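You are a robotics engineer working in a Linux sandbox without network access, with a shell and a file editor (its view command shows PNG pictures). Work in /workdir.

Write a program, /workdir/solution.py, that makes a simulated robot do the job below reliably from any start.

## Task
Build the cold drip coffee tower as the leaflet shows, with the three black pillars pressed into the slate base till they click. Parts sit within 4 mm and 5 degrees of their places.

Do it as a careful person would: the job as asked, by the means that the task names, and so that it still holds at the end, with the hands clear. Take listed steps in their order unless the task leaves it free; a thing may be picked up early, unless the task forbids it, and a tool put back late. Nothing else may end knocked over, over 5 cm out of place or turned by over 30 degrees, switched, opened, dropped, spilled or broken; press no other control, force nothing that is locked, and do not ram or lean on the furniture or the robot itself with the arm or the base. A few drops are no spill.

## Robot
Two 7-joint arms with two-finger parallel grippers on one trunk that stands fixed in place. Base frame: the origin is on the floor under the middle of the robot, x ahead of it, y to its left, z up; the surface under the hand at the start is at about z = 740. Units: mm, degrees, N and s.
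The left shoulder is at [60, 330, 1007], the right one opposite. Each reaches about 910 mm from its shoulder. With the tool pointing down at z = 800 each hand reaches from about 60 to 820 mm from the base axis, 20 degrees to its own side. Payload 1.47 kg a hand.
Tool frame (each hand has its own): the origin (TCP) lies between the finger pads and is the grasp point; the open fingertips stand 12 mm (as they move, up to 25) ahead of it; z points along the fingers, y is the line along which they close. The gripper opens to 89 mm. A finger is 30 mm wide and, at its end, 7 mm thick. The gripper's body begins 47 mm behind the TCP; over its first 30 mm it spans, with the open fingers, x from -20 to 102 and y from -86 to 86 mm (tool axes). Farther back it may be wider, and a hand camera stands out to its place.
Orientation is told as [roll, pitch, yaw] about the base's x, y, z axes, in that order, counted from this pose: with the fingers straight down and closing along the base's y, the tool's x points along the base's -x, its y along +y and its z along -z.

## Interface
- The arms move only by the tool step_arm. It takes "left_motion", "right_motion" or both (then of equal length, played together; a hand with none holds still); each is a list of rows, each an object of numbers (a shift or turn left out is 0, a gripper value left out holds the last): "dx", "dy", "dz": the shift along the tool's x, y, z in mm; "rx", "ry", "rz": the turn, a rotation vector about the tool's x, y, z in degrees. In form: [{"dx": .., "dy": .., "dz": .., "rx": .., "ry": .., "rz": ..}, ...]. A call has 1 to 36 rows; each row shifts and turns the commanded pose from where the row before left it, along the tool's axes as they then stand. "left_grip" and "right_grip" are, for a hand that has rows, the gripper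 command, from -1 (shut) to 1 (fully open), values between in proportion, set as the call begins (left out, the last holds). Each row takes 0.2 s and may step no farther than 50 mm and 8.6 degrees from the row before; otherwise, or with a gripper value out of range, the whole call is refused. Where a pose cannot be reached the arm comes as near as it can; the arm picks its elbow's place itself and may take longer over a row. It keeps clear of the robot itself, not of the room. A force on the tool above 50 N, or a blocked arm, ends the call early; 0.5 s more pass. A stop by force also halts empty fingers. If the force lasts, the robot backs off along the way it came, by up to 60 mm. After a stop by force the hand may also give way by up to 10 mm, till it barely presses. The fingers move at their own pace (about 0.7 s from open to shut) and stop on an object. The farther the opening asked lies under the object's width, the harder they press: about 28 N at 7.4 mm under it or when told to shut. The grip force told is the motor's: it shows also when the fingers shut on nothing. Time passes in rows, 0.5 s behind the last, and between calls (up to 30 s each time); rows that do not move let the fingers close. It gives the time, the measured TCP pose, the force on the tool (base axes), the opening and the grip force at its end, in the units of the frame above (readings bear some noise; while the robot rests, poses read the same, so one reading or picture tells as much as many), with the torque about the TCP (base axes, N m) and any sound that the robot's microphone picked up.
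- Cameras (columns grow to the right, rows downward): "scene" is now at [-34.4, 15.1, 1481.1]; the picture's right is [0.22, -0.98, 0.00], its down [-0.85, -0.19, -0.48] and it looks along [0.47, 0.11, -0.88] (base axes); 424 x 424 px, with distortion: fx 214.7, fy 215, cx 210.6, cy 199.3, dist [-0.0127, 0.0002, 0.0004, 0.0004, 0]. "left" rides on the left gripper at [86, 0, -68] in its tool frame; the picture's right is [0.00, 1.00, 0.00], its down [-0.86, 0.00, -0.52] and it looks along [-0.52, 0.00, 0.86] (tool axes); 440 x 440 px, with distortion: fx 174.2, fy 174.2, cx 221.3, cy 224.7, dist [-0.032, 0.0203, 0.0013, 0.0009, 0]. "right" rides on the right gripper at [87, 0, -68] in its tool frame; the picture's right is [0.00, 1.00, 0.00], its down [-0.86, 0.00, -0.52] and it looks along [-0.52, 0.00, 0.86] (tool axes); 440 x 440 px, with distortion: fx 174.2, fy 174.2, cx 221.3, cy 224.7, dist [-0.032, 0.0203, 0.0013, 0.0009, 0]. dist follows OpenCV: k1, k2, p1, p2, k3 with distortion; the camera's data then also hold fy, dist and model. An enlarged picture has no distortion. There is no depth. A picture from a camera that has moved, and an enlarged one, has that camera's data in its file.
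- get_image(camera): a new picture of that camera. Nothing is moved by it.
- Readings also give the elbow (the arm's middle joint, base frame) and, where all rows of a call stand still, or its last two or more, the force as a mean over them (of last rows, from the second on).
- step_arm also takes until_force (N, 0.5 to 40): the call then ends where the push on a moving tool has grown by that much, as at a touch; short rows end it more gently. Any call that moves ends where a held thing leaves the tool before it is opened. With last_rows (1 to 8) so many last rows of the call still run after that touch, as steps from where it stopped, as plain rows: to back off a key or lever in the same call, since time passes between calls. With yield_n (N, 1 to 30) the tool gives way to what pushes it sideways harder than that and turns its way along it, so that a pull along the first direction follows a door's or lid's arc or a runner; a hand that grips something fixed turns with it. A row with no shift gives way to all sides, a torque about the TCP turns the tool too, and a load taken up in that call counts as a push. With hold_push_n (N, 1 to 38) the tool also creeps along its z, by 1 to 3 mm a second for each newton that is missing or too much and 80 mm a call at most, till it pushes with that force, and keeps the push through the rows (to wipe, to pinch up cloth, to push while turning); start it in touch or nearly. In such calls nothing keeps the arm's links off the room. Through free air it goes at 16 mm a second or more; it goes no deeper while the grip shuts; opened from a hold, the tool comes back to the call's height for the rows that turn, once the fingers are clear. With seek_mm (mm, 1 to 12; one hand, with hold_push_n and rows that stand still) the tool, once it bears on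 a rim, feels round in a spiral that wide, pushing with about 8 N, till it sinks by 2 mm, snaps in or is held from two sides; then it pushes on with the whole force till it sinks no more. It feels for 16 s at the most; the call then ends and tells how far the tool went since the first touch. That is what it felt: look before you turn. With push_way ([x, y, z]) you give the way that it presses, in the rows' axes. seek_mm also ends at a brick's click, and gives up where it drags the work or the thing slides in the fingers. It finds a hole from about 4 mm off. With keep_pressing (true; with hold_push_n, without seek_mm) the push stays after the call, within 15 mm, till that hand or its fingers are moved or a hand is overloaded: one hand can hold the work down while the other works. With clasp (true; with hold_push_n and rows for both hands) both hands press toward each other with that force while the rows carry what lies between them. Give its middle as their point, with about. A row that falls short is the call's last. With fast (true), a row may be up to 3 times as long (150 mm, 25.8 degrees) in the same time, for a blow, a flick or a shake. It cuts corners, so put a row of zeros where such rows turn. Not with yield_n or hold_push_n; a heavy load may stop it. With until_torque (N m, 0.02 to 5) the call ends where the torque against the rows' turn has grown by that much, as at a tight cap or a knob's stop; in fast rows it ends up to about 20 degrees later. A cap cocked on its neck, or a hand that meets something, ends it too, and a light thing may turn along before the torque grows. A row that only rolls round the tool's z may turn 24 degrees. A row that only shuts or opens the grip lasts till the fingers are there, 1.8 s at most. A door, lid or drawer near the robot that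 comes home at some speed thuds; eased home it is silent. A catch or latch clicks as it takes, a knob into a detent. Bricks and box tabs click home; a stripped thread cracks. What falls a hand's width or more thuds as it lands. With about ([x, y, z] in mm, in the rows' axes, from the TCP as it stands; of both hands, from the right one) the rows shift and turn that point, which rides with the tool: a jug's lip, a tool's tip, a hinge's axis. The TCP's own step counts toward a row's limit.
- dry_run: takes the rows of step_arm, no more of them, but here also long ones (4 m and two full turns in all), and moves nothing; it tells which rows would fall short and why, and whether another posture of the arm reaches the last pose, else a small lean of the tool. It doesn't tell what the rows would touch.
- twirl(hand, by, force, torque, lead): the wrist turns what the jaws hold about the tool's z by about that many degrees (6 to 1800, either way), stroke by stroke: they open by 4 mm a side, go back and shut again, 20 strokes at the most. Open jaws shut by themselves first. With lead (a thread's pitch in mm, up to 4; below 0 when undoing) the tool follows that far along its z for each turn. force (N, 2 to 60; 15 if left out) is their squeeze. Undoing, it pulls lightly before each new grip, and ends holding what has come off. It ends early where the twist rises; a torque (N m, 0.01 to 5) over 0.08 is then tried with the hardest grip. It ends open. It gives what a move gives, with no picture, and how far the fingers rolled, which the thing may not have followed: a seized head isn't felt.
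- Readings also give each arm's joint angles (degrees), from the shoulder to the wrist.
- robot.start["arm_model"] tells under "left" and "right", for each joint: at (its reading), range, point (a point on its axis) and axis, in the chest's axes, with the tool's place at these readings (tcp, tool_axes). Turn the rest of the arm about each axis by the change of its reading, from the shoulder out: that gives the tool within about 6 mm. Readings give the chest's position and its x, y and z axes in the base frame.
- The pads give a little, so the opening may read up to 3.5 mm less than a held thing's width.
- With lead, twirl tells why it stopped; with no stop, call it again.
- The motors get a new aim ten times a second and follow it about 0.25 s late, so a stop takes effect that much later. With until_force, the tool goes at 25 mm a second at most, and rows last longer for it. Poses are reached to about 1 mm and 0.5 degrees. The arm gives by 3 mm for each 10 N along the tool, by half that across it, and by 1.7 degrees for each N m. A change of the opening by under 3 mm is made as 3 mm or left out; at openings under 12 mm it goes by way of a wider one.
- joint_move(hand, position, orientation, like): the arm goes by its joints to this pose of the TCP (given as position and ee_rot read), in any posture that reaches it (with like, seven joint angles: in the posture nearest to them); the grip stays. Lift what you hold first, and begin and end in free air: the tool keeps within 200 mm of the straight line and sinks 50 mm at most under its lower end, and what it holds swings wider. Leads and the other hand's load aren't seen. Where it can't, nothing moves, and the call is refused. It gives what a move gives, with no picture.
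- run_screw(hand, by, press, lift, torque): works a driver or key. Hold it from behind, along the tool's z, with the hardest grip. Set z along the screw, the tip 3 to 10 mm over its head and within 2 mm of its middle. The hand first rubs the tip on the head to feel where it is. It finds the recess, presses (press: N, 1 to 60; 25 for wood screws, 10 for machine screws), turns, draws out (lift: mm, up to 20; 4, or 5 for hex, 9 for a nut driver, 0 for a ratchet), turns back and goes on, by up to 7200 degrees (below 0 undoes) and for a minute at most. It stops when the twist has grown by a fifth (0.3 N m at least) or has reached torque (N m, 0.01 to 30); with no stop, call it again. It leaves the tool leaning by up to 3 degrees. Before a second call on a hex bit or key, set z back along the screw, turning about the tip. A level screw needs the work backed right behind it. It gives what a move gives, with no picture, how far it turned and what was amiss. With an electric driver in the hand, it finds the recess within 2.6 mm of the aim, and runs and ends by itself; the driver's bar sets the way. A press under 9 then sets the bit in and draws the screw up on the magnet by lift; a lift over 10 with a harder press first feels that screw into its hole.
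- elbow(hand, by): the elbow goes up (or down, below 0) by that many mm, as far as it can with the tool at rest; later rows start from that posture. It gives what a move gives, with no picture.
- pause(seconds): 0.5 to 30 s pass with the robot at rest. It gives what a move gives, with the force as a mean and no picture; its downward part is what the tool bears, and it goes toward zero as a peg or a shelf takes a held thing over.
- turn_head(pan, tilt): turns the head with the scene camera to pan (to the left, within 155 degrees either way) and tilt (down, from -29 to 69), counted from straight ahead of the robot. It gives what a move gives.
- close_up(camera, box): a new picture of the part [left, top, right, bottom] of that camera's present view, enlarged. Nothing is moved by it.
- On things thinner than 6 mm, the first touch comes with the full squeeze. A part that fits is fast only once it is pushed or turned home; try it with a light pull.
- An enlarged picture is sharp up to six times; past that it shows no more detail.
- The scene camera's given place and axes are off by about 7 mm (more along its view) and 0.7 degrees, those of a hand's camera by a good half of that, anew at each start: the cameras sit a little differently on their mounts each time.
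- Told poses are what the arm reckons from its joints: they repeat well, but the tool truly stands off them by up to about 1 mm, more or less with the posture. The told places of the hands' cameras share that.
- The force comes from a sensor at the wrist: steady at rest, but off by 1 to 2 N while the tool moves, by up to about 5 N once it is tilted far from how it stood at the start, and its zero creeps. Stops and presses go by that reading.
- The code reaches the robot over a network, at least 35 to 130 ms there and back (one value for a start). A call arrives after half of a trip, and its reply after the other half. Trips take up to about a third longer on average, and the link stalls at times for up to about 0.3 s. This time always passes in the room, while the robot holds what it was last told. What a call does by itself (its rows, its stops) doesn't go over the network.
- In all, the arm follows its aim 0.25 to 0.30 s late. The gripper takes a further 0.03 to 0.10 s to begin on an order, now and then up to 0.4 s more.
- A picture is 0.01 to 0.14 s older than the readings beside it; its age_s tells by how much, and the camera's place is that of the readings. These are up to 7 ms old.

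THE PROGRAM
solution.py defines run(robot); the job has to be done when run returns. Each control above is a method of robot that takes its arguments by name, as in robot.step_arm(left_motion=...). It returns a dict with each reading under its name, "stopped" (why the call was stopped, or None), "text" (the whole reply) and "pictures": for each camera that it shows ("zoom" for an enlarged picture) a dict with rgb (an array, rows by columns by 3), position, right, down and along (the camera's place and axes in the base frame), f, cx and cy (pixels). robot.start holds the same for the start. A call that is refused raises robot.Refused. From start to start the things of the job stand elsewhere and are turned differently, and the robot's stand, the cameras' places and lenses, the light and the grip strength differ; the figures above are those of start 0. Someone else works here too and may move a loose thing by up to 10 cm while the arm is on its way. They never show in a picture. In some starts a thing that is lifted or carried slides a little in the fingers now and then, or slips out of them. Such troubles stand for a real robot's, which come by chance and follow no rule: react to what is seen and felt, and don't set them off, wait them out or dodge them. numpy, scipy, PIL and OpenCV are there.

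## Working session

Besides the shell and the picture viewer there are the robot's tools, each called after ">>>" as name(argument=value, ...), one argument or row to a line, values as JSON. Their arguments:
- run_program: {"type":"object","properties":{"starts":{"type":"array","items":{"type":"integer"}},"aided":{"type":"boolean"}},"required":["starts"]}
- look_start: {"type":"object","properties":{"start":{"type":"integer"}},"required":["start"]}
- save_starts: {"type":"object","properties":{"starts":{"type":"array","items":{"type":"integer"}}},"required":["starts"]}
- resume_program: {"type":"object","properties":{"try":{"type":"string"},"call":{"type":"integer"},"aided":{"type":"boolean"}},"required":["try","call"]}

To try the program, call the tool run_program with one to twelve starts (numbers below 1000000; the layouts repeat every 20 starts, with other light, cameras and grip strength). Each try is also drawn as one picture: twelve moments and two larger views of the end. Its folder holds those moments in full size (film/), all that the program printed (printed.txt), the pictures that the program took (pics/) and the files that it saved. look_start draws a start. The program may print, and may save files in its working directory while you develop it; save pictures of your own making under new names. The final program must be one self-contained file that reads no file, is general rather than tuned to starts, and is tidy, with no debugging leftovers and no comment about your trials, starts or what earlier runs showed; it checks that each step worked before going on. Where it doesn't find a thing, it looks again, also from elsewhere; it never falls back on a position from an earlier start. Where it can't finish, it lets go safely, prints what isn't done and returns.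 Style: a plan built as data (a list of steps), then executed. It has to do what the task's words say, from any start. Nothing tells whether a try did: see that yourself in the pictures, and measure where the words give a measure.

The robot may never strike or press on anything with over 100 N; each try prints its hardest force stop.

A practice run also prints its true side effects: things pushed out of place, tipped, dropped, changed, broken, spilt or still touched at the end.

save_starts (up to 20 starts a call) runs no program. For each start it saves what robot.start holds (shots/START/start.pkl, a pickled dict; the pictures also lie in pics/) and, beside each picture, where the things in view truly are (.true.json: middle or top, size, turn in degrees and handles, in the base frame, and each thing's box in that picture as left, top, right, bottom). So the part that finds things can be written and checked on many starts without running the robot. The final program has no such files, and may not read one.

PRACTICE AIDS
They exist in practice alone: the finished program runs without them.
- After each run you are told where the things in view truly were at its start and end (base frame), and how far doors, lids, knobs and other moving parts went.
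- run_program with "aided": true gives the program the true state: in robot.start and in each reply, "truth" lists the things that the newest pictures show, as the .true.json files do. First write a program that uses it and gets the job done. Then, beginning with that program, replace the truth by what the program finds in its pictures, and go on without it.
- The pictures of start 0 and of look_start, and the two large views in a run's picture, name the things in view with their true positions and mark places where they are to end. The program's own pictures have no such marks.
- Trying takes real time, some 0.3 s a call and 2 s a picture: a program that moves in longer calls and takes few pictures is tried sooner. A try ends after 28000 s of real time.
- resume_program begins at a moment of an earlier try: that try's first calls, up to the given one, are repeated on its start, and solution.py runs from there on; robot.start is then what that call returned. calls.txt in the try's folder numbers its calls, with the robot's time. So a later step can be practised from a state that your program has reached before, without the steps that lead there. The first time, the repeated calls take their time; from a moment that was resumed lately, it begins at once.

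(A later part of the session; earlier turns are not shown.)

```bash
cd /workdir && cat src/a_head.py src/b_shapes.py src/c_arm.py
```

```text
"""Builds the cold drip coffee tower with two arms. Lengths are in mm, angles in degrees, forces in N."""
from dataclasses import dataclass, replace
from functools import cached_property, lru_cache
from itertools import pairwise, product

import cv2
import numpy as np
from scipy.ndimage import map_coordinates
from scipy.optimize import least_squares
from scipy.spatial.transform import Rotation


class Failure(Exception):
    """Something did not work out; the step it belongs to may be tried again."""


class Gone(Failure):
    """A thing is nowhere on the table, so it is no use trying again."""


# ---------------------------------------------------------------- poses (4 x 4 matrices)

def shift(x=0.0, y=0.0, z=0.0):
    pose = np.eye(4)
    pose[:3, 3] = x, y, z
    return pose


def turn(x=0.0, y=0.0, z=0.0):
    """The pose that turns by a rotation vector."""
    pose = np.eye(4)
    pose[:3, :3] = Rotation.from_rotvec([x, y, z], degrees=True).as_matrix()
    return pose


def raised(pose, by):
    return shift(z=by) @ pose


def displacements(changes):
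    """A pose for each row of three shifts and a rotation vector."""
    poses = np.tile(np.eye(4), (len(changes), 1, 1))
    poses[:, :3, 3], poses[:, :3, :3] = changes[:, :3], Rotation.from_rotvec(changes[:, 3:], degrees=True).as_matrix()
    return poses


def inverse(pose):
    return np.linalg.inv(pose)


def apply(pose, points):
    """The points as one pose, or each of a stack of poses, carries them."""
    points = np.asarray(points, float)
    origin = pose[..., :3, 3] if points.ndim == 1 else pose[..., None, :3, 3]
    return points @ np.swapaxes(pose[..., :3, :3], -1, -2) + origin


def rotation_vector(pose):
    return Rotation.from_matrix(pose[..., :3, :3]).as_rotvec(degrees=True)


def length(vectors):
    return np.linalg.norm(vectors, axis=-1)


def unit(vectors):
    return vectors / np.maximum(length(vectors)[..., None], 1e-9)


def distance(a, b):
    return float(length(a[:3, 3] - b[:3, 3]))


def bearing(vectors):
    return np.degrees(np.arctan2(vectors[..., 1], vectors[..., 0]))


def wrapped(angle):
    return (angle + 180) % 360 - 180


def tilt(pose):
    return np.degrees(np.arccos(np.clip(pose[..., 2, 2], -1, 1)))


def upright(pose):
    """The pose with its place and yaw, but without its tilt."""
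    return shift(*pose[:3, 3]) @ turn(z=bearing(pose[:3, 0]))


def blend(a, b, share):
    """The pose at a share of the straight way from a to b."""
    pose = a @ turn(*rotation_vector(inverse(a) @ b) * share)
    pose[:3, 3] = a[:3, 3] + (b[:3, 3] - a[:3, 3]) * share
    return pose


FINGERS_DOWN = turn(y=180)


def tool_turn(heading, lean):
    """Fingers down with the camera on the side of the heading, then leant so that they point that way."""
    return turn(z=heading + 180) @ turn(y=lean) @ FINGERS_DOWN


def heading_of(tools):
    """Where the camera's side of the hand points once the fingers are swung straight down."""
    return np.degrees(np.arctan2(tools[..., 1, 0] + tools[..., 0, 1], tools[..., 0, 0] - tools[..., 1, 1]))
# ---------------------------------------------------------------- what the things are like

TABLE = 740.0


@dataclass(frozen=True)
class Solid:
    """An upright prism with round corners; without straight sides it is a cylinder."""
    low: float
    high: float
    radius: float
    colour: str = ""
    straight: tuple = (0.0, 0.0)
    centre: tuple = (0.0, 0.0)
    bevel: float = 0.0

    def shifted(self, x, y, z):
        return replace(self, low=self.low + z, high=self.high + z, centre=(self.centre[0] + x, self.centre[1] + y))

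    def side_distance(self, points):
        """How far the points lie outside of the outline, seen from above."""
        over = np.abs(points[..., :2] - self.centre) - self.straight
        return length(np.maximum(over, 0)) + np.minimum(over.max(-1), 0) - self.radius

    def outline(self, z, density, inset=0.0):
        """Evenly spaced points all round at a height, with the outline's direction at each."""
        angles = np.linspace(0, 2 * np.pi, 1441)
        outward = np.stack([np.cos(angles + 1e-6), np.sin(angles + 1e-6)], 1)
        ring = self.centre + np.sign(outward) * self.straight + (self.radius - inset) * outward
        along = np.r_[0, np.cumsum(length(np.diff(ring, axis=0)))]
        count = int(density * np.sqrt(along[-1]))
        at = (np.arange(count) + 0.5) / count * along[-1]
        points, ahead = (np.stack([np.interp(s, along, ring[:, 0]), np.interp(s, along, ring[:, 1]),
                                   np.full(count, float(z))], 1) for s in (at, at + 0.01))
        return points, unit(ahead - points)

    def hides(self, points, eye):
        """Which of the points it hides from the eye."""
        middle = np.array([*self.centre, (self.low + self.high - self.bevel) / 2])
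        half = np.array([*np.add(self.straight, self.radius), (self.high - self.bevel - self.low) / 2]) - 0.2
        start, ray = points - middle, eye - points + 1e-9
        one, other = (-half - start) / ray, (half - start) / ray
        enters = np.maximum(np.minimum(one, other).max(-1), 0)
        leaves = np.minimum(np.maximum(one, other).min(-1), 1)
        nearest = np.clip(-(start * ray)[..., :2].sum(-1) / (ray * ray)[..., :2].sum(-1), enters, leaves)
        return (enters < leaves) & (self.side_distance(points + nearest[..., None] * ray) < -0.15)


def block(x, y, z, colour="", radius=0.0):
    """The solid that spans three ranges."""
    return Solid(*z, radius, colour, ((x[1] - x[0]) / 2 - radius, (y[1] - y[0]) / 2 - radius),
                 (sum(x) / 2, sum(y) / 2))


def circle(z, radius, centre=(0.0, 0.0)):
    return Solid(z, z, radius, centre=centre)


@dataclass(frozen=True)
class Kind:
    """A kind of thing. `marks` are outlines that show on it besides the edges of its solids. The fingertips go to
    `grip`, where it is `width` thick, opened wider by `room`. It enters its seat with the point at height `foot`,
    lies `packed` over the table in its holder, and may rest tilted by about `wobble`."""
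    name: str
    solids: tuple
    marks: tuple = ()
    width: float = 0.0
    grip: tuple = (0.0, 0.0, 0.0)
    room: float = 24.0
    foot: float = 0.0
    packed: float = 8.0
    wobble: float = 1.0
    flank_step: float = 3.0

    @cached_property
    def round(self):
        return not any(any(solid.straight) for solid in self.solids)

    @cached_property
    def height(self):
        return max(solid.high for solid in self.solids)

    @cached_property
    def overlap(self):
        """How much of its height lies between the fingers."""
        return self.height - self.grip[2]

    @cached_property
    def radius(self):
        return max(solid.radius + length(np.abs(solid.centre) + solid.straight) for solid in self.solids)

    @cached_property
    def skin(self):
        """Points on its surface."""
        return np.vstack([solid.outline(z, 1.8)[0] for solid in self.solids
                          for z in np.linspace(solid.low, solid.high, 2 + int(solid.high - solid.low) // 20)])

    @cached_property
    def edges(self):
        """Points on its edges, with the edge's direction at each."""
        outlines = [(mark, mark.high, 0) for mark in self.marks]
        for solid in self.solids:
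            outlines += [(solid, solid.low, 0), (solid, solid.high - solid.bevel, 0)]
            outlines += [(solid, solid.high, solid.bevel)] * (solid.bevel > 0)
        return [np.vstack(each) for each in zip(*(solid.outline(z, 3.5, inset) for solid, z, inset in outlines))]

    @cached_property
    def paint(self):
        """Points on each coloured solid, with their colour."""
        paint = []
        for solid in self.solids:
            slim = self.round and solid.radius <= 12
            for z in np.arange(solid.high - 2, solid.low, -20) if solid.colour in COLOURS else ():
                paint.append((solid.colour, solid.outline(z if slim else solid.high - solid.bevel, 0.6, 2)[0]))
        return paint

    def contours(self, eyes, every):
        """For each place of an eye: points on the edges and flanks, their directions, and which of them face it."""
        points, directions = (np.tile(each, (len(eyes), 1, 1)) for each in self.edges)
        for solid in self.solids:
            heights = np.arange(solid.low + 1.5, solid.high - solid.bevel - 1, self.flank_step)
            if self.round and len(heights) * self.flank_step > 6:
                aside = np.arccos(np.minimum(solid.radius / length(eyes[:, :2]), 1))
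                angles = np.radians(bearing(eyes))[:, None] + aside[:, None] * np.repeat([1, -1], len(heights))
                flanks = np.stack(np.broadcast_arrays(solid.radius * np.cos(angles), solid.radius * np.sin(angles),
                                                      np.tile(heights, 2)), -1)
                points = np.hstack([points, flanks])
                directions = np.hstack([directions, np.broadcast_to([0.0, 0.0, 1.0], flanks.shape)])
        return points[:, ::every], directions[:, ::every], ~self.hides(points[:, ::every], eyes[:, None])

    def hides(self, points, eye):
        hidden = np.zeros(points.shape[:-1], bool)
        for solid in self.solids:
            if solid.colour not in CLEAR:
                hidden |= solid.hides(points, eye)
        return hidden


# The logarithms of red / green, blue / green and green, and how much each of them may vary.
COLOURS = {
    "bamboo": ((0.16, -0.34, 5.1), (0.09, 0.11, 0.4)),
    "black": ((0.15, -0.30, 2.9), (0.30, 0.40, 0.6)),
    "blue": ((-0.28, 0.14, 4.3), (0.18, 0.20, 0.6)),
    "brass": ((0.36, -0.80, 4.5), (0.18, 0.28, 0.8)),
    "grounds": ((0.28, -0.16, 3.5), (0.14, 0.16, 0.4)),
    "slate": ((-0.03, 0.07, 4.2), (0.09, 0.10, 0.6)),
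    "teal": ((-0.20, -0.17, 4.3), (0.25, 0.18, 0.7)),
    "walnut": ((0.38, -0.25, 4.2), (0.12, 0.15, 0.6)),
    "white": ((0.02, -0.03, 5.3), (0.09, 0.10, 0.5)),
}
CLEAR = ("air", "glass", "teal", "blue")
PILLAR_SPOTS = ((-62.0, -22.0), (62.0, -22.0), (0.0, 56.0))

BASE = Kind("slate base",
            (block((-85, 85), (-65, 80), (0, 24), "slate", 4), Solid(24, 30, 34, "brass")),
            (circle(30, 31), block((-30.2, 30.2), (-57.3, -45.2), (24, 24.3)),
             *(circle(24, 5.3, spot) for spot in PILLAR_SPOTS)),
            packed=0, wobble=0.1)
DECK = Kind("walnut deck",
            (block((-77, 77), (-40, 71), (0, 10), "walnut", 10),),
            (circle(10, 20.7), *(circle(10, 5.8, spot) for spot in PILLAR_SPOTS)),
            width=50, grip=(0, 46, 1), room=16, packed=20, wobble=0.5)
BLACK_PILLAR = Kind("black pillar",
                    (Solid(0, 12, 5, "brass"), Solid(12, 107, 8.9, "black", bevel=0.4),
                     Solid(107, 130, 5, "brass", bevel=2)),
                    width=18, grip=(0, 0, 72), packed=10)
BRASS_PILLAR = Kind("brass pillar",
                    (Solid(0, 85, 9, "brass", bevel=0.5), Solid(85, 99, 5, "brass", bevel=2.2)),
                    width=18, grip=(0, 0, 42))
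BEAKER = Kind("glass beaker",
              (Solid(0, 61.5, 29, "glass"), Solid(61.5, 67.5, 29.5, "teal")),
              (circle(4, 27), circle(68, 27), *(circle(z, 29.2) for z in (21, 34, 47))),
              width=58, grip=(0, 0, 44), room=20)
CUP = Kind("grounds cup",
           (Solid(0, 22, 20, "grounds"), Solid(22, 27, 27, "brass"), Solid(27, 67, 24, "glass"),
            Solid(27, 50, 21.4, "grounds")),
           (circle(67, 22),),
           width=48, grip=(0, 0, 44), room=20, packed=24)
SCREEN = Kind("drip screen",
              (Solid(0, 3, 20.5, "white"), Solid(3, 26, 6, "white", bevel=2)),
              width=12, grip=(0, 0, 16), wobble=4)
TANK = Kind("water tank",
            (Solid(0, 14, 5, "brass"), Solid(14, 34, 20, "blue"), Solid(34, 96, 30, "blue")),
            (circle(37.5, 27.6), circle(96, 28)),
            width=60, grip=(0, 0, 70), room=20, foot=25, packed=12)
LID = Kind("tank lid",
           (Solid(0, 7, 27, "walnut"), Solid(7, 13, 30, "walnut", bevel=2), Solid(13, 31, 8, "brass", bevel=3)),
           width=16, grip=(0, 0, 17), wobble=4)
PILLARS = (BLACK_PILLAR, BRASS_PILLAR)

BOARD = block((-160, 160), (-125, 125), (0, 8), "bamboo", 12)
PEG_BOARD = Kind("bamboo peg board", (BOARD, block((-24, 150), (-118, -50), (8, 46), "bamboo")))
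RACK_BOARD = Kind("bamboo rack board", (BOARD,))
HOLDER = Kind("pillar holder", (Solid(0, 13, 11, "air"),))
CLUTTER = Kind("parts not yet made out", (block((-175, 175), (-140, 140), (0, 140), "air"),))
LEAFLET = Kind("leaflet", tuple(block((15 * n, 400), (-500, 500), (0, 30 * n + 30), "air") for n in range(9)))
TABLE_TOP = Kind("table", (block((0, 2000), (-2000, 2000), (-30, 0)),))
KITS = {RACK_BOARD: (BLACK_PILLAR,) * 3 + (DECK,) * 2,
        PEG_BOARD: (BRASS_PILLAR,) * 3 + (CUP, TANK, LID, SCREEN, BEAKER)}


@dataclass(eq=False)
class Thing:
    kind: Kind
    pose: np.ndarray

    def point(self, z):
        return apply(self.pose, (0, 0, z))

    @property
    def middle(self):
        return self.point(self.kind.height / 2)

    def with_riders(self, riders):
        """Its kind together with the flat ones among the things that it bears."""
        solids, marks = list(self.kind.solids), list(self.kind.marks)
        for rider in riders:
            x, y, z = apply(inverse(self.pose), rider.point(0))
            if not rider.kind.round:
                solids += [solid.shifted(x, y, z) for solid in rider.kind.solids]
                marks += [mark.shifted(x, y, z) for mark in rider.kind.marks]
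        return replace(self.kind, solids=tuple(solids), marks=tuple(marks))

    def shadows(self):
        """Upright prisms that cover the thing from above, each with the pose of its frame."""
        for solid in self.kind.solids:
            if any(solid.straight):
                top = apply(self.pose, solid.outline(solid.high, 1)[0])[:, 2].max()
                frame = upright(self.pose)
                yield frame, Solid(0, top - frame[2, 3], solid.radius, "", solid.straight, solid.centre)
            else:
                a, b = self.point(solid.low), self.point(solid.high)
                top = abs(b - a)[2] / 2 + solid.radius * length(self.pose[:2, 2])
                yield (shift(*(a + b) / 2) @ turn(z=bearing(b - a)),
                       Solid(0, top, solid.radius, "", (length((b - a)[:2]) / 2, 0)))


def gaps(points, things, within):
    """For each prism near the points: how far they are beside it, and how far above it."""
    flat = points.reshape(-1, 3)
    low, high = flat.min(0), flat.max(0)
    for thing in things:
        for frame, solid in thing.shadows():
            if solid.side_distance(apply(inverse(frame), (low + high) / 2)) < length((high - low)[:2]) / 2 + within:
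                local = apply(inverse(frame), flat).reshape(points.shape)
                yield solid.side_distance(local), local[..., 2] - solid.high


def clearance(points, things, most=100.0):
    """The least room round each set of points as it comes straight down to where it is."""
    least = np.full(len(points), most)
    for beside, above in gaps(points, things, most):
        least = np.minimum(least, np.maximum(beside, above).min(-1))
    return least


def lift_needed(points, things, margin):
    """How far each set of points has to rise to pass over the things."""
    lift = np.zeros(len(points))
    for beside, above in gaps(points, things, margin):
        lift = np.maximum(lift, np.where(beside < margin, margin - above, 0).max(-1))
    return lift


# ---------------------------------------------------------------- what the hand is like

def fingertip(opening):
    """How far the fingertips stand ahead of the TCP."""
    return float(np.sqrt(55 ** 2 - max(opening / 2 - 9, 0) ** 2) - 30)


@lru_cache
def hand_blocks(opening):
    tip, inner = fingertip(opening), opening / 2
    finger = [((-15, 15), (inner, inner + 7), (tip - 42, tip)),
              ((-8, 8), (inner, inner + 13), (tip - 45, tip - 9)),
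              ((-16, 16), (inner, inner + 24), (tip - 58, tip - 34)),
              ((-16, 16), (inner, inner + 48), (tip - 90, tip - 56))]
    mirrored = [(x, (-y[1], -y[0]), z) for x, y, z in finger]
    body = [((-22, 22), (-48, 48), (-80, -47)), ((-37, 37), (-52, 52), (-150, -75)),
            ((-58, -30), (-20, 20), (-120, -80)), ((-48, 48), (-48, 48), (-200, -140))]
    camera = [((30, 104), (-25, 25), (-110, -52))]
    return tuple(block(*spans) for spans in finger + mirrored + body + camera)


@lru_cache
def hand_skin(opening):
    """Points on the hand's edges and front faces, in the tool's frame."""
    points = []
    for solid in hand_blocks(opening):
        spacing = 7 if solid.high > -25 else 14
        spans = [(c - s, c + s) for c, s in zip(solid.centre, solid.straight)] + [(solid.low, solid.high)]
        grid = np.array(list(product(*(np.linspace(a, b, 2 + int((b - a) / spacing)) for a, b in spans))))
        on_face = np.isclose(grid[..., None], spans).any(-1)
        points.append(grid[(on_face.sum(1) > 1) | np.isclose(grid[:, 2], solid.high)])
    return np.vstack(points)


def grasp_pose(kind, spin, lean, higher=0.0):
    """The tool's pose in a part's frame. A leaning hand takes the part near its fingers' lower corner."""
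    toward_corner = max(0.0, 15 - 4 / np.sin(np.radians(max(abs(lean), 1)))) * np.sign(lean)
    return raised(shift(*kind.grip), higher) @ tool_turn(spin, lean) @ shift(toward_corner, 0, -fingertip(kind.width))


def side_grasp(kind, spin, lean, lower):
    """The tool's pose in a round part's frame to hold it from the side, below where it is usually taken."""
    beyond_axis = min(kind.radius - 2.5, 14) - 15 * abs(np.cos(np.radians(lean)))
    depth = beyond_axis / abs(np.sin(np.radians(lean))) - fingertip(2 * kind.radius)
    return shift(z=max(kind.grip[2] - 23 - lower, 2)) @ tool_turn(spin, lean) @ shift(z=depth)


def is_sideways(grasp):
    return tilt(grasp) < 125


def jaw_width(kind, grasp):
    return 2 * kind.radius if is_sideways(grasp) else kind.width


def jaw_opening(kind, grasp):
    return round(jaw_width(kind, grasp) + (14 if is_sideways(grasp) else kind.room))


def room_between_hands(kind, given, grasps):
    """For each grasp, the least room to a hand that holds the part, as the one comes and the other leaves."""
    giver = hand_skin(jaw_opening(kind, given))
    poses = (given, shift(z=-35) @ given, given @ shift(z=-50))
    points = apply(inverse(grasps), np.vstack([apply(pose, giver) for pose in poses]))
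    heights = points[..., 2]
    return np.min([np.maximum(solid.side_distance(points), np.maximum(solid.low - heights, heights - solid.high))
                   for solid in hand_blocks(jaw_opening(kind, grasps[0]))], axis=(0, 2))
# ---------------------------------------------------------------- an arm

STILL = {"dz": 0.0}
SLIDE = 14.0


class Arm:
    """One arm: its readings, a model of its joints, and its moves. `aim` is the pose that it was last told,
    `load` the thing in its hand, `hold` that thing's pose in the tool's frame, `gripped` the opening that goes with it,
    and `source` the tool's pose for putting it back."""

    def __init__(self, robot, side):
        self.robot, self.side = robot, side
        model, chest = robot.start["arm_model"][side], np.array(robot.start["chest position"])
        self.model_joints, self.limits = np.array(model["at"]), np.array(model["range"])
        self.pivots, self.axes = np.array(model["point"]) + chest, unit(np.array(model["axis"]))
        self.model_pose = shift(*(model["tcp"] + chest))
        self.model_pose[:3, :3] = Rotation.from_matrix(np.transpose(model["tool_axes"])).as_matrix()
        self.shoulder = self.pivots[0]
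        self.inward = -np.sign(self.shoulder[1])
        self.load = self.hold = self.gripped = self.source = None
        self.clicked = False
        self.read(robot.start)
        self.aim = self.pose
        self.camera = Camera(robot, self)

    def read(self, reply):
        def value(name):
            return np.array(reply[f"{self.side}_{name}"], float)

        self.pose = shift(*value("position"))
        self.pose[:3, :3] = Rotation.from_euler("xyz", value("ee_rot"), degrees=True).as_matrix() @ FINGERS_DOWN[:3, :3]
        self.joints, self.opening = value("joint angles"), float(value("opening"))
        self.force = value("ft_force")
        self.clicked |= "snap" in reply.get("text", "")
        if self.load:
            self.load.pose = self.pose @ self.hold
        return reply

    def step(self, rows, **options):
        return self.read(self.robot.step_arm(**{f"{self.side}_motion": rows}, **options))

    def forward(self, joints):
        """The tool's poses, and the joints' pivots and axes, for a stack of joint angles."""
        carried = np.tile(np.eye(4), (len(joints), 1, 1))
        pivots, axes = [], []
        for pivot, axis, angles in zip(self.pivots, self.axes, (joints - self.model_joints).T):
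            pivots.append(apply(carried, pivot))
            axes.append(carried[:, :3, :3] @ axis)
            carried[:, :3, :3] = carried[:, :3, :3] @ Rotation.from_rotvec(np.outer(angles, axis), True).as_matrix()
            carried[:, :3, 3] = pivots[-1] - carried[:, :3, :3] @ pivot
        return carried @ self.model_pose, np.stack(pivots, 1), np.stack(axes, 1)

    def postures(self, poses):
        """Joint angles with the elbow up for a stack of poses, the joints' pivots, and how awkward each posture is."""
        joints = np.tile([0.0, 20, 0, 90, 0, 90, 0], (len(poses), 1))
        joints[:, 0] = bearing(poses[:, :3, 3] - self.shoulder) * self.axes[0, 2]
        joints[:, 6] = self.twist(poses) * -np.sign(self.axes[6] @ self.model_pose[:3, 2])
        free = [0, 1, 3, 4, 5, 6]
        for _ in range(25):
            reached, pivots, axes = self.forward(joints)
            error = np.hstack([(poses[:, :3, 3] - reached[:, :3, 3]) / 300,
                               np.radians(rotation_vector(poses @ inverse(reached)))])
            effect = np.concatenate([np.cross(axes, reached[:, None, :3, 3] - pivots) / 300, axes], 2)[:, free]
            change = np.linalg.solve(effect @ effect.swapaxes(1, 2) + 1e-3 * np.eye(6), effect @ error[..., None])
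            joints[:, free] += np.clip(np.degrees(change[..., 0]), -15, 15)
        spare = np.minimum(joints - self.limits[:, 0], self.limits[:, 1] - joints).min(1)
        stretch = length(pivots[:, 5] - self.shoulder)
        strain = (np.maximum(stretch - 590, 0) / 20) ** 2 + (np.maximum(40 - spare, 0) / 15) ** 2
        strain += (np.maximum(40 - joints[:, 5], 0) / 12) ** 2 + (joints[:, 4] / 45) ** 2
        strain[(length(error) > 0.003) | (spare < 2) | (stretch > 640) | (poses[:, 0, 3] < 240)] = np.inf
        return joints, pivots, strain

    def twist(self, poses):
        """How far the camera's side of the hand is turned from pointing away from the shoulder."""
        return wrapped(heading_of(poses) - bearing(poses[..., :3, 3] - self.shoulder))

    def facing_out(self, place, lean):
        return shift(*place) @ tool_turn(bearing(place - self.shoulder), lean)

    def straight_way(self, goal):
        """Poses from the aim to the goal; the hand turns the way round that its last joint allows."""
        start = self.aim
        outward = bearing(np.array([start, goal])[:, :3, 3] - self.shoulder)
        yaw = self.twist(goal) - self.twist(start) + outward[1] - outward[0]
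        unturned = shift(*goal[:3, 3]) @ turn(z=-yaw) @ shift(*-goal[:3, 3]) @ goal
        way = []
        for share in np.linspace(0, 1, 2 + int(distance(start, goal) / 15 + abs(yaw) / 6)):
            pose = blend(start, unturned, share)
            pose[:3, :3] = turn(z=yaw * share)[:3, :3] @ pose[:3, :3]
            way.append(pose)
        return np.array(way)

    def rows(self, poses, pace):
        """Rows from the aim through the poses, none longer than the pace."""
        poses = [self.aim, *poses]
        spans = [max(distance(a, b) / pace, length(rotation_vector(inverse(a) @ b)) / min(pace, 8), 1e-6)
                 for a, b in pairwise(poses)]
        rows_to = np.cumsum([0, *spans])
        places = np.interp(np.linspace(0, rows_to[-1], int(rows_to[-1]) + 2), rows_to, np.arange(len(poses)))
        legs = np.minimum(places.astype(int), len(poses) - 2)
        way = [blend(poses[leg], poses[leg + 1], place - leg) for leg, place in zip(legs, places)]
        steps = [inverse(a) @ b for a, b in pairwise(way)]
        return [dict(zip(("dx", "dy", "dz", "rx", "ry", "rz"), map(float, (*step[:3, 3], *rotation_vector(step)))))
                for step in steps]

    def move(self, *poses, pace=30.0, **options):
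        """Goes through the poses, and tells what stopped the move, if anything did."""
        rows = self.rows(poses, pace) + [STILL]
        for part in np.array_split(rows, -(-len(rows) // 36)):
            reply = self.step(list(part), **options)
            stopped = reply["stopped"] or ("out of reach" if "out of reach" in reply["text"] else None)
            if stopped:
                break
        self.aim = self.pose if stopped else poses[-1]
        if self.load and self.opening < self.gripped - 4:
            raise Failure(f"the {self.load.kind.name} has slipped")
        return stopped

    def go(self, *poses, pace=30.0, **options):
        """A move through free air. After a push the arm's own aim may differ from ours, so a miss is made up for."""
        stopped = self.move(*poses, pace=pace, **options)
        if not stopped and distance(self.pose, poses[-1]) > 2.5:
            self.aim = self.pose
            stopped = self.move(poses[-1], pace=5, **options)
        if distance(self.pose, poses[-1]) > 4:
            self.aim = self.pose
            raise Failure(f"the {self.side} arm did not get through ({stopped or 'it fell short'})")

    def correction(self, wanted, gain=1.0):
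        """The aim that makes up for how far the tool stands off the wanted pose."""
        return self.aim @ blend(np.eye(4), inverse(self.pose) @ wanted, gain)

    def settle(self, wanted, point):
        """Brings a point that rides with the tool over its wanted place, as nearly as the arm's coarse steps allow."""
        for _ in range(3):
            error = (apply(wanted, point) - apply(self.pose, point))[:2]
            if length(error) < 0.6:
                return
            self.move(shift(*0.8 * error) @ self.aim, pace=4)

    @property
    def foot(self):
        """The point with which the load enters its seat, in the tool's frame."""
        return apply(self.hold, (0, 0, self.load.kind.foot))

    def gap(self, pose):
        return self.pose[2, 3] - pose[2, 3]

    def push(self, seated, force):
        """Presses the load down till it clicks or the force is reached, and keeps it upright as the arm bends."""
        line = shift(*(apply(self.pose, self.foot) - apply(seated, self.foot))[:2]) @ seated
        while self.force[2] < force and self.gap(line) > -4 and not self.clicked:
            if self.move(raised(self.correction(raised(line, self.gap(line)), 0.7), -2), pace=6):
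                return
        if self.clicked:
            self.move(raised(self.correction(raised(line, self.gap(line)), 0.7), -2.5), pace=6)

    def seek(self):
        """Feels round for a hole under the load."""
        reply = self.step([STILL] * 5, hold_push_n=6, seek_mm=4, push_way=(-self.aim[2, :3]).tolist())
        if not reply["stopped"]:
            self.move(raised(self.aim, 5), pace=3)
        self.aim = self.pose

    def rest(self):
        self.read(self.robot.pause(seconds=1))

    def grip(self, opening):
        self.step([STILL], **{f"{self.side}_grip": float(np.clip(opening / 44.5 - 1, -1, 1))})

    def release(self):
        kind, self.load = self.load.kind, None
        self.grip(jaw_opening(kind, self.hold))

    def swing_to(self, pose):
        """Goes by the joints to the elbow-up posture of a pose in free air."""
        turned = Rotation.from_matrix((pose @ FINGERS_DOWN)[:3, :3]).as_euler("xyz", degrees=True)
        self.read(self.robot.joint_move(hand=self.side, position=pose[:3, 3].tolist(), orientation=turned.tolist(),
                                        like=self.postures(pose[None])[0][0].tolist()))
        self.aim = pose

    def load_space(self):
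        """Points on the load as it was last seen, and as it would be after sliding down in the fingers."""
        return np.vstack([apply(raised(self.load.pose, -slide), self.load.kind.skin) for slide in (0, SLIDE)])

    def skin(self):
        """Points round the hand and what it holds, in the tool's frame."""
        points = hand_skin(round(self.opening))
        return np.vstack([points, apply(inverse(self.pose), self.load_space())]) if self.load else points
```

```bash
cd /workdir && cat src/d_view.py src/e_fit.py src/f_scene.py
```

```text
# ---------------------------------------------------------------- pictures

def camera_pose(picture):
    """The camera's told pose: x to the right of the picture, y down it, z along the view."""
    pose = shift(*picture["position"])
    axes = np.transpose([picture["right"], picture["down"], picture["along"]])
    pose[:3, :3] = Rotation.from_matrix(axes).as_matrix()
    return pose


class Camera:
    """A hand's camera. `error` is how it truly sits against where it is told to be."""

    def __init__(self, robot, arm):
        self.robot, self.arm = robot, arm
        self.lens = robot.start["pictures"][arm.side]
        self.mount = inverse(arm.pose) @ camera_pose(self.lens)
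        self.error = np.eye(4)

    def look(self, points):
        """An enlarged picture that holds the points."""
        local = apply(inverse(self.arm.pose @ self.mount @ self.error), points)
        pixels = local[:, :2] / np.maximum(local[:, 2:], 20) * self.lens["f"] + (self.lens["cx"], self.lens["cy"])
        size = len(self.lens["rgb"])
        pixels = np.clip(pixels, 0, size)
        half = float(np.clip(np.ptp(pixels, axis=0).max() / 2 + 8, size / 10, size / 2))
        u, v = np.clip((pixels.min(0) + pixels.max(0)) / 2, half, size - half).tolist()
        reply = self.robot.close_up(camera=self.arm.side, box=[u - half, v - half, u + half, v + half])
        return View(self, reply["pictures"]["zoom"])

    def look_at(self, *things):
        return self.look(np.vstack([apply(thing.pose, thing.kind.skin) for thing in things]))


class View:
    """A picture with all that is needed to say where a point shows in it. Pixels are complex: column + row * i."""

    def __init__(self, camera, picture):
        self.camera, self.told = camera, camera_pose(picture)
        self.focal, self.centre = picture["f"], complex(picture["cx"], picture["cy"])
        self.rgb = np.asarray(picture["rgb"], np.float32)
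        self.hand = Thing(Kind("hand", hand_blocks(round(camera.arm.opening))[:-1]), self.told @ inverse(camera.mount))
        self.edges = self.find_edges()
        self.maps, self.unexplained = {}, np.ones(self.edges.shape, np.float32)

    @property
    def pose(self):
        return self.told @ self.camera.error

    def project(self, points):
        local = apply(inverse(self.pose), points)
        return (local[..., 0] + 1j * local[..., 1]) / np.maximum(local[..., 2], 1) * self.focal + self.centre

    def find_edges(self):
        """On the crest of each edge, the square of its normal; it fades where the edge is soft or faint."""
        smooth = cv2.GaussianBlur(self.rgb, (0, 0), 1.0)
        slopes = cv2.Sobel(smooth, cv2.CV_32F, 1, 0) + 1j * cv2.Sobel(smooth, cv2.CV_32F, 0, 1)
        squares = (slopes ** 2).sum(2)
        strength, normals = np.sqrt(np.abs(squares)), np.exp(0.5j * np.angle(squares))
        rows, columns = np.indices(strength.shape)
        beside = [map_coordinates(strength, [rows + way * normals.imag, columns + way * normals.real], order=1)
                  for way in (-1, 1, -2.5, 2.5)]
        sharpness = np.maximum(strength - np.minimum(*beside[2:]), 0) * (strength >= np.maximum(*beside[:2]))
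        grain = 3 * np.percentile(strength, 35) + 1
        return (normals ** 2 * sharpness ** 2 / (sharpness ** 2 + grain ** 2)).astype(np.complex64)

    def leave_out(self, things):
        """Blanks the small solid things that are known, so that they are not taken for another."""
        for thing in things:
            for solid in thing.kind.solids if thing.kind.round else ():
                ends = (solid.low - 1.5, solid.high + 1.5)
                rims = apply(thing.pose, np.vstack([solid.outline(z, 2, inset=-1.5)[0] for z in ends]))
                if solid.colour not in CLEAR and self.in_sight(rims, []).any():
                    pixels = self.project(rims).round()
                    cv2.fillConvexPoly(self.unexplained, cv2.convexHull(np.int32(np.c_[pixels.real, pixels.imag])), 0)
        self.edges, self.maps = self.edges * self.unexplained, {}

    def pixels_for(self, millimetres, poses):
        return round(millimetres * self.focal / length(poses[:, :3, 3] - self.pose[:3, 3]).mean())

    def edge_match(self, pixels, normals, spread):
        """From -1 to 1: whether there is an edge with that normal within about `spread` pixels."""
        if spread not in self.maps:
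            real, imaginary = (cv2.GaussianBlur(part, (0, 0), spread) for part in (self.edges.real, self.edges.imag))
            self.maps[spread] = (real + 1j * imaginary) * 2.5 * spread
        found = map_coordinates(self.maps[spread], [pixels.imag, pixels.real], order=1)
        return np.clip((found / normals ** 2).real, -1, 1)

    def colour_match(self, pixels, colour, spread):
        """From 0 to 1: whether the colour shows within `spread` pixels."""
        if (colour, spread) not in self.maps:
            red, green, blue = np.log(cv2.GaussianBlur(self.rgb, (0, 0), 0.8) + 4).transpose(2, 0, 1)
            usual, variation = COLOURS[colour]
            likeness = np.exp(-length((np.dstack([red - green, blue - green, green]) - usual) / variation) ** 2 / 2)
            self.maps[colour, spread] = cv2.dilate(likeness * self.unexplained, np.ones((2 * spread + 1,) * 2))
        return map_coordinates(self.maps[colour, spread], [pixels.imag, pixels.real], order=0)

    def contours(self, kind, poses, every=1):
        """Where a kind's contours would show for each pose: points, pixels, normals, and which face the camera."""
        points, directions, facing = kind.contours(apply(inverse(poses), self.pose[:3, 3]), every)
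        points, ahead = apply(poses, points), apply(poses, points + 0.1 * directions)
        pixels = self.project(points)
        return points, pixels, 1j * np.exp(1j * np.angle(self.project(ahead) - pixels)), facing

    def in_sight(self, points, others):
        """Which points lie in the picture, and not behind the hand or the other things."""
        pixels = self.project(points)
        free = (np.minimum(pixels.real, pixels.imag) > 3) & (np.maximum(pixels.real, pixels.imag) < len(self.rgb) - 4)
        for other in [self.hand, *others]:
            back = inverse(other.pose)
            free &= ~other.kind.hides(apply(back, points), apply(back, self.pose[:3, 3]))
        return free
# ---------------------------------------------------------------- finding a shape in pictures

@dataclass
class Match:
    """A pose, the share of its contours in sight that the pictures bear out, how many points are in sight,
    and how well the colours agree."""
    pose: np.ndarray
    share: float
    seen: int
    colour: float


@dataclass
class Search:
    """Looks for a kind near guessed poses. `slack` holds a guess's likely errors: three shifts and three turns,
    along and about the axes of `pivot`. That is a pose in the thing's own frame, by default level at its middle."""
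    kind: Kind
    views: list
    slack: tuple
    others: list = ()
    pivot: np.ndarray = None

    def varied(self, guesses, amounts):
        return guesses @ self.pivot @ displacements(amounts * self.slack) @ inverse(self.pivot)

    def colour_scores(self, poses, tolerance):
        scores = []
        for view, (colour, points) in product(self.views, self.kind.paint):
            spread = view.pixels_for(tolerance, poses) + 1
            scores.append(view.colour_match(view.project(apply(poses, points)), colour, spread).mean(1))
        return np.mean(scores, 0)

    def edge_scores(self, poses, tolerance, masks):
        found, expected, every = 0, 0, 3 if tolerance > 1 else 1
        for view, mask in zip(self.views, masks):
            _, pixels, normals, facing = view.contours(self.kind, poses, every)
            shown = facing & mask[:, ::every]
            matches = view.edge_match(pixels, normals, max(1, view.pixels_for(tolerance, poses)))
            found, expected = found + (matches * shown).sum(1), expected + shown.sum(1)
        return found / (expected + 1)

    def run(self, *guesses):
        """Splits the ranges of error ever finer, following only the likeliest poses, and fits the best one."""
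        guesses, self.slack = np.array(guesses), np.array(self.slack, float)
        if self.pivot is None:
            self.pivot = inverse(guesses[0]) @ shift(*apply(guesses[0], (0, 0, self.kind.height / 2)))
        if self.kind.round and tilt(guesses[0]) < 20:
            self.slack[5] = 0
        masks = [view.in_sight(view.contours(self.kind, guesses[:1])[0], self.others) | (len(guesses) > 1)
                 for view in self.views]
        skin = apply(inverse(self.pivot), self.kind.skin)
        levers = [np.radians(length(np.cross(axis, skin)).max()) for axis in np.eye(3)]
        reach = self.slack * (1, 1, 1, *levers)
        amounts, ranges = np.zeros((len(guesses), 6)), np.full(6, 2.0)
        while True:
            tolerance = (ranges * reach).max()
            if len(amounts) > 150 or tolerance < 0.7:
                poses = self.varied(guesses, amounts)
                scores = 0.3 * self.colour_scores(poses, tolerance) - 0.004 * length(amounts) ** 2
                likely = np.argsort(-scores)[:20000]
                for batch in np.array_split(likely, 1 + len(likely) // 1000):
                    scores[batch] += self.edge_scores(poses[batch], 0.7 * tolerance, masks)
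                best = likely[np.argsort(-scores[likely])[:150]]
                guesses, amounts = guesses[best], amounts[best]
            if tolerance < 0.7:
                return self.fit(guesses[0], amounts[0])
            widest = (ranges * reach).argmax()
            ranges[widest] /= 3
            steps = np.outer([-2, 0, 2], np.eye(6)[widest] * ranges)
            guesses, amounts = np.repeat(guesses, 3, 0), (amounts[:, None] + steps).reshape(-1, 6)

    def fit(self, guess, amounts):
        """Draws the contours onto the nearest edges, by weighted least squares."""
        steps = np.linspace(-2, 2, 33)
        for window in np.geomspace(1.0, 0.3, 6):
            pose = self.varied(guess, amounts[None])
            frame = pose[0] @ self.pivot
            information, pull, matched = np.eye(6), -amounts, []
            for view in self.views:
                points, pixels, normals, facing = view.contours(self.kind, pose)
                shown = facing & view.in_sight(points, self.others)
                points, pixels, normals = points[shown], pixels[shown], normals[shown]
                scale = view.focal / apply(inverse(view.pose), points)[:, 2]
                offsets = np.outer(np.maximum(window * scale, 1.2), steps)
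                matches = view.edge_match(pixels[:, None] + offsets * normals[:, None], normals[:, None], 0.8)
                matches = np.maximum(matches, 0) * np.exp(-steps ** 2 / 2)
                misses = offsets[np.arange(len(points)), matches.argmax(1)] / scale
                across = np.stack([((view.project(points + axis) - pixels) / normals).real / scale
                                   for axis in frame[:3, :3].T], 1)
                effects = np.hstack([across, np.radians(np.cross(apply(inverse(frame), points), across))]) * self.slack
                weighted = effects.T * matches.max(1) ** 2
                information, pull = information + weighted @ effects, pull + weighted @ misses
                matched.extend(matches.max(1))
            amounts = amounts + np.linalg.solve(information, pull)
        pose = self.varied(guess, amounts[None])
        return Match(pose[0], sum(matched) / (len(matched) + 5), len(matched), self.colour_scores(pose, 0)[0])


def grid(centre, spans, step):
    """Poses that cover a rectangle round a pose, in that pose's plane."""
    along, across = (np.arange(-span, span + step, step) for span in spans)
    return centre @ displacements(np.array([(x, y, 0, 0, 0, 0) for x in along for y in across]))


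def turned(poses, angles):
    """Each of the poses, turned about its upright axis by each of the angles."""
    return (poses[:, None] @ np.array([turn(z=angle) for angle in angles])).reshape(-1, 4, 4)
# ---------------------------------------------------------------- what is where

SURE = 0.33


class Scene:
    """The things on the table, as far as the pictures have told. `tower` holds the parts in place, by their steps."""

    def __init__(self):
        self.table, self.base = Thing(TABLE_TOP, shift(z=TABLE)), None
        self.boards, self.parts, self.fixtures, self.tower = [], [], [], {}

    def besides(self, *left_out):
        things = [self.table, self.base, *self.boards, *self.parts, *self.fixtures]
        return [thing for thing in things if thing not in left_out]

    def board_of(self, arm):
        return min(self.boards, key=lambda board: arm.inward * board.pose[1, 3])

    def ground(self, points, *left_out):
        """The height of the topmost flat thing at each point."""
        flat = [thing for thing in self.besides(*left_out) if not thing.kind.round and thing not in self.fixtures]
        return TABLE + lift_needed((points * (1, 1, 0) + (0, 0, TABLE))[:, None], flat, 0)

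    # -- the first survey

    def find_furniture(self, views):
        """Finds the two boards and the base between them. The leaflet stands somewhere behind them."""
        def wood(pose):
            points = grid(raised(pose, 30), (140, 100), 10)[:, :3, 3]
            return max(view.colour_match(view.project(points), "walnut", 0).mean() for view in views)

        places, plates = grid(shift(560, 0, TABLE), (250, 600), 16), []
        for _ in KITS:
            match = Search(RACK_BOARD, views, (4, 4, 1, 0, 0, 1.5)).run(*turned(places, range(0, 180, 6)))
            if match.share < SURE:
                raise Failure("a board is not to be seen")
            plates.append(raised(match.pose, TABLE - match.pose[2, 3]))
            places = places[BOARD.side_distance(apply(inverse(match.pose), places[:, :3, 3])) > 240]
        between = shift(*np.mean(plates, 0)[:3, 3])
        guesses = turned(grid(between, (200, 160), 10), range(0, 360, 10))
        match = Search(BASE, views, (2.5, 2.5, 1, 0, 0, 2.5)).run(*guesses)
        if match.share < 0.25:
            raise Failure("the base is not to be seen")
        self.base, self.parts = Thing(BASE, raised(match.pose, TABLE - match.pose[2, 3])), []
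        self.boards = [Thing(kind, pose) for kind, pose in zip((PEG_BOARD, RACK_BOARD), sorted(plates, key=wood))]
        self.fixtures = [Thing(LEAFLET, shift(175) @ between), *(Thing(CLUTTER, pose) for pose in plates)]

    def calibrate(self, views):
        """Works out how a camera sits on its hand, and where the base is, from several views of the base."""
        camera, points = views[0].camera, BASE.solids[0].outline(24, 0.5)[0]

        def misses(change):
            camera.error, moved = displacements(change.reshape(2, 6))
            placed = apply(guess @ moved, points)
            errors = np.ravel([(view.project(placed) - pixels) / view.focal * distance(view.pose, guess)
                               for view, pixels in shown])
            return np.r_[errors.real, errors.imag, change / (4, 4, 4, 0.5, 0.5, 0.5, 50, 50, 0.5, 0.1, 0.1, 20)]

        for slack, needed in (((8, 8, 4, 0.4, 0.4, 1.5), 2), ((3, 3, 2, 0.4, 0.4, 1), 3)):
            guess = self.base.pose
            matches = [Search(BASE, [view], slack).run(guess) for view in views]
            shown = [(view, view.project(apply(match.pose, points)))
                     for view, match in zip(views, matches) if match.share > 0.55]
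            if len(shown) < needed:
                raise Failure("the base is not where it seemed to be")
            camera.error, moved = displacements(least_squares(misses, np.zeros(12), loss="soft_l1").x.reshape(2, 6))
            self.base.pose = guess @ moved

    def find_kit(self, board, views):
        """Finds the parts that come on a board."""
        match = Search(RACK_BOARD, views, (5, 5, 0, 0, 0, 1)).run(board.pose)
        found = []
        for kind in KITS[board.kind]:
            places = grid(raised(board.pose, kind.packed), *(((230, 195), 6) if kind.round else ((130, 90), 10)))
            guesses = self.vacant(kind, places if kind.round else turned(places, range(0, 360, 10)), found)
            best = self.best_of(kind, views, guesses, 1.5 * kind.wobble, found)
            if best.share < SURE or best.colour < 0.12:
                raise Failure(f"a {kind.name} is not to be seen")
            found.append(Thing(kind, best.pose))
        self.fixtures = [thing for thing in self.fixtures if distance(thing.pose, board.pose) > 1]
        self.fixtures += [Thing(HOLDER, upright(part.pose)) for part in found if part.kind in PILLARS]
        board.pose = match.pose if match.share > SURE else board.pose
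        for part in found:
            if part.kind is CUP and apply(inverse(board.pose), part.middle)[1] > 0:
                board.pose = board.pose @ turn(z=180)
        self.parts += found
        for part in found:
            self.bring_to_rest(part)

    # -- searching

    def vacant(self, kind, poses, parts):
        """The poses at which a thing would not stand inside one of the parts."""
        middles = apply(poses, (0, 0, kind.height / 2))
        free = np.ones(len(poses), bool)
        for part in parts:
            if part.kind.round == kind.round:
                free &= length((middles - part.middle)[:, :2]) > min(kind.radius, part.kind.radius, 50) + 10
        return poses[free]

    def best_of(self, kind, views, guesses, wobble, others):
        """What the views bear out best near a grid of guesses."""
        aside = 1.5 if kind.round else 2.5
        return Search(kind, views, (aside, aside, 1.5 + wobble / 4, wobble, wobble, 3), others).run(*guesses)

    def bring_to_rest(self, thing):
        """A thing that seems all but upright, on the ground or in its holder, is taken to be just so."""
        levels = np.array([TABLE + thing.kind.packed, *self.ground(thing.middle[None], thing)])
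        level = levels[(np.abs(levels - thing.pose[2, 3]) + (0, 1.5)).argmin()]
        if tilt(thing.pose) < 2 + thing.kind.wobble / 2 and abs(level - thing.pose[2, 3]) < 4:
            thing.pose = upright(shift(*thing.middle[:2], level) @ turn(z=bearing(thing.pose[:3, 0])))

    def best_lying(self, kind, views, guesses, others):
        """A round thing on its side is found by its flanks; its ends then tell which way round it lies."""
        rough = self.best_of(replace(kind, flank_step=kind.radius / 11), views, guesses, 7, others).pose
        ways = product((rough, rough @ shift(z=kind.height) @ turn(y=180)), range(-16, 17, 4))
        return Search(kind, views, (1,) * 6, others).run(*(way @ shift(z=along) for way, along in ways))

    def sightings(self, thing, views, centre, span):
        """Where a thing that was moved or has fallen may be, the likeliest first: below its last place, or round
        a centre. The base is looked for together with the tower, which hides much of it."""
        def resting(lean, levels):
            leaning = turn(y=lean) @ shift(z=-kind.height / 2)
            places[:, 2, 3] = levels - apply(leaning, kind.skin)[:, 2].min()
            return turned(places, range(0, 360, 12) if lean or not kind.round else (0,)) @ leaning

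        riders = list(self.tower.values()) if thing is self.base else []
        kind, others = thing.with_riders(riders) if riders else thing.kind, self.besides(thing, *riders)
        parts = [part for part in self.parts if part in others]
        for view in views:
            view.leave_out(parts)
        places = grid(shift(*centre), (span, span), 6 if kind.round else 10)
        if thing is self.base:
            return [self.best_of(kind, views, resting(0, TABLE), kind.wobble, others)]
        ground = self.ground(places[:, :3, 3], thing)
        choices = [resting(lean, ground) for lean in ((0, 30, 130) if kind.round else (0,))]
        choices = [self.vacant(kind, guesses, parts) for guesses in (resting(0, TABLE + kind.packed), *choices)]
        choices.append(np.vstack([grid(shift(z=-fall), (12, 12), 6) for fall in range(0, 160, 8)]) @ thing.pose)
        matches = [self.best_of(kind, views, guesses, 7, others) for guesses in choices if len(guesses)]
        matches += [self.best_lying(kind, views, resting(lean, ground), others) for lean in (60, 90) if kind.round]
        return sorted(matches, key=lambda match: -match.share * min(match.seen / 200, 1) - match.colour / 2)

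    # -- close looks

    def measure(self, arm, things):
        """Refines the things' poses from a close picture. Returns those that do not show where they should."""
        view, missing = arm.camera.look_at(*things), []
        for thing in things:
            slack = (3, 3, 0.7, thing.kind.wobble, thing.kind.wobble, 1)
            match = Search(thing.kind, [view], slack, self.besides(thing)).run(thing.pose)
            if match.share > SURE:
                thing.pose = match.pose
            elif match.seen > 25 or len(things) == 1:
                missing.append(thing)
        return missing

    def measure_load(self, arm):
        """Finds how the load sits in the fingers: it may have slid or swung between them."""
        def near(pose, slack=(2.5, 0.8, 1.5, 0.5, 2.5, 0.5)):
            return Search(load.kind, [view], slack, pivot=inverse(pose) @ pads).run(pose)

        load, view = arm.load, arm.camera.look(arm.load_space())
        pads = arm.pose @ shift(z=fingertip(arm.opening) - 12)
        match = near(load.pose)
        slides = np.arange(0, load.kind.overlap, 7)
        others = [near(raised(load.pose, -slide), (3, 0.8, 3, 1.5, 8, 0.5)) for slide in slides]
        other = near(near(max(others, key=lambda other: other.share).pose).pose)
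        match, arm.gripped = other if other.share > match.share + 0.04 else match, arm.opening
        if match.share > SURE:
            load.pose, hold = match.pose, inverse(arm.pose) @ match.pose
            arm.source, arm.hold = arm.source @ arm.hold @ inverse(hold), hold
```

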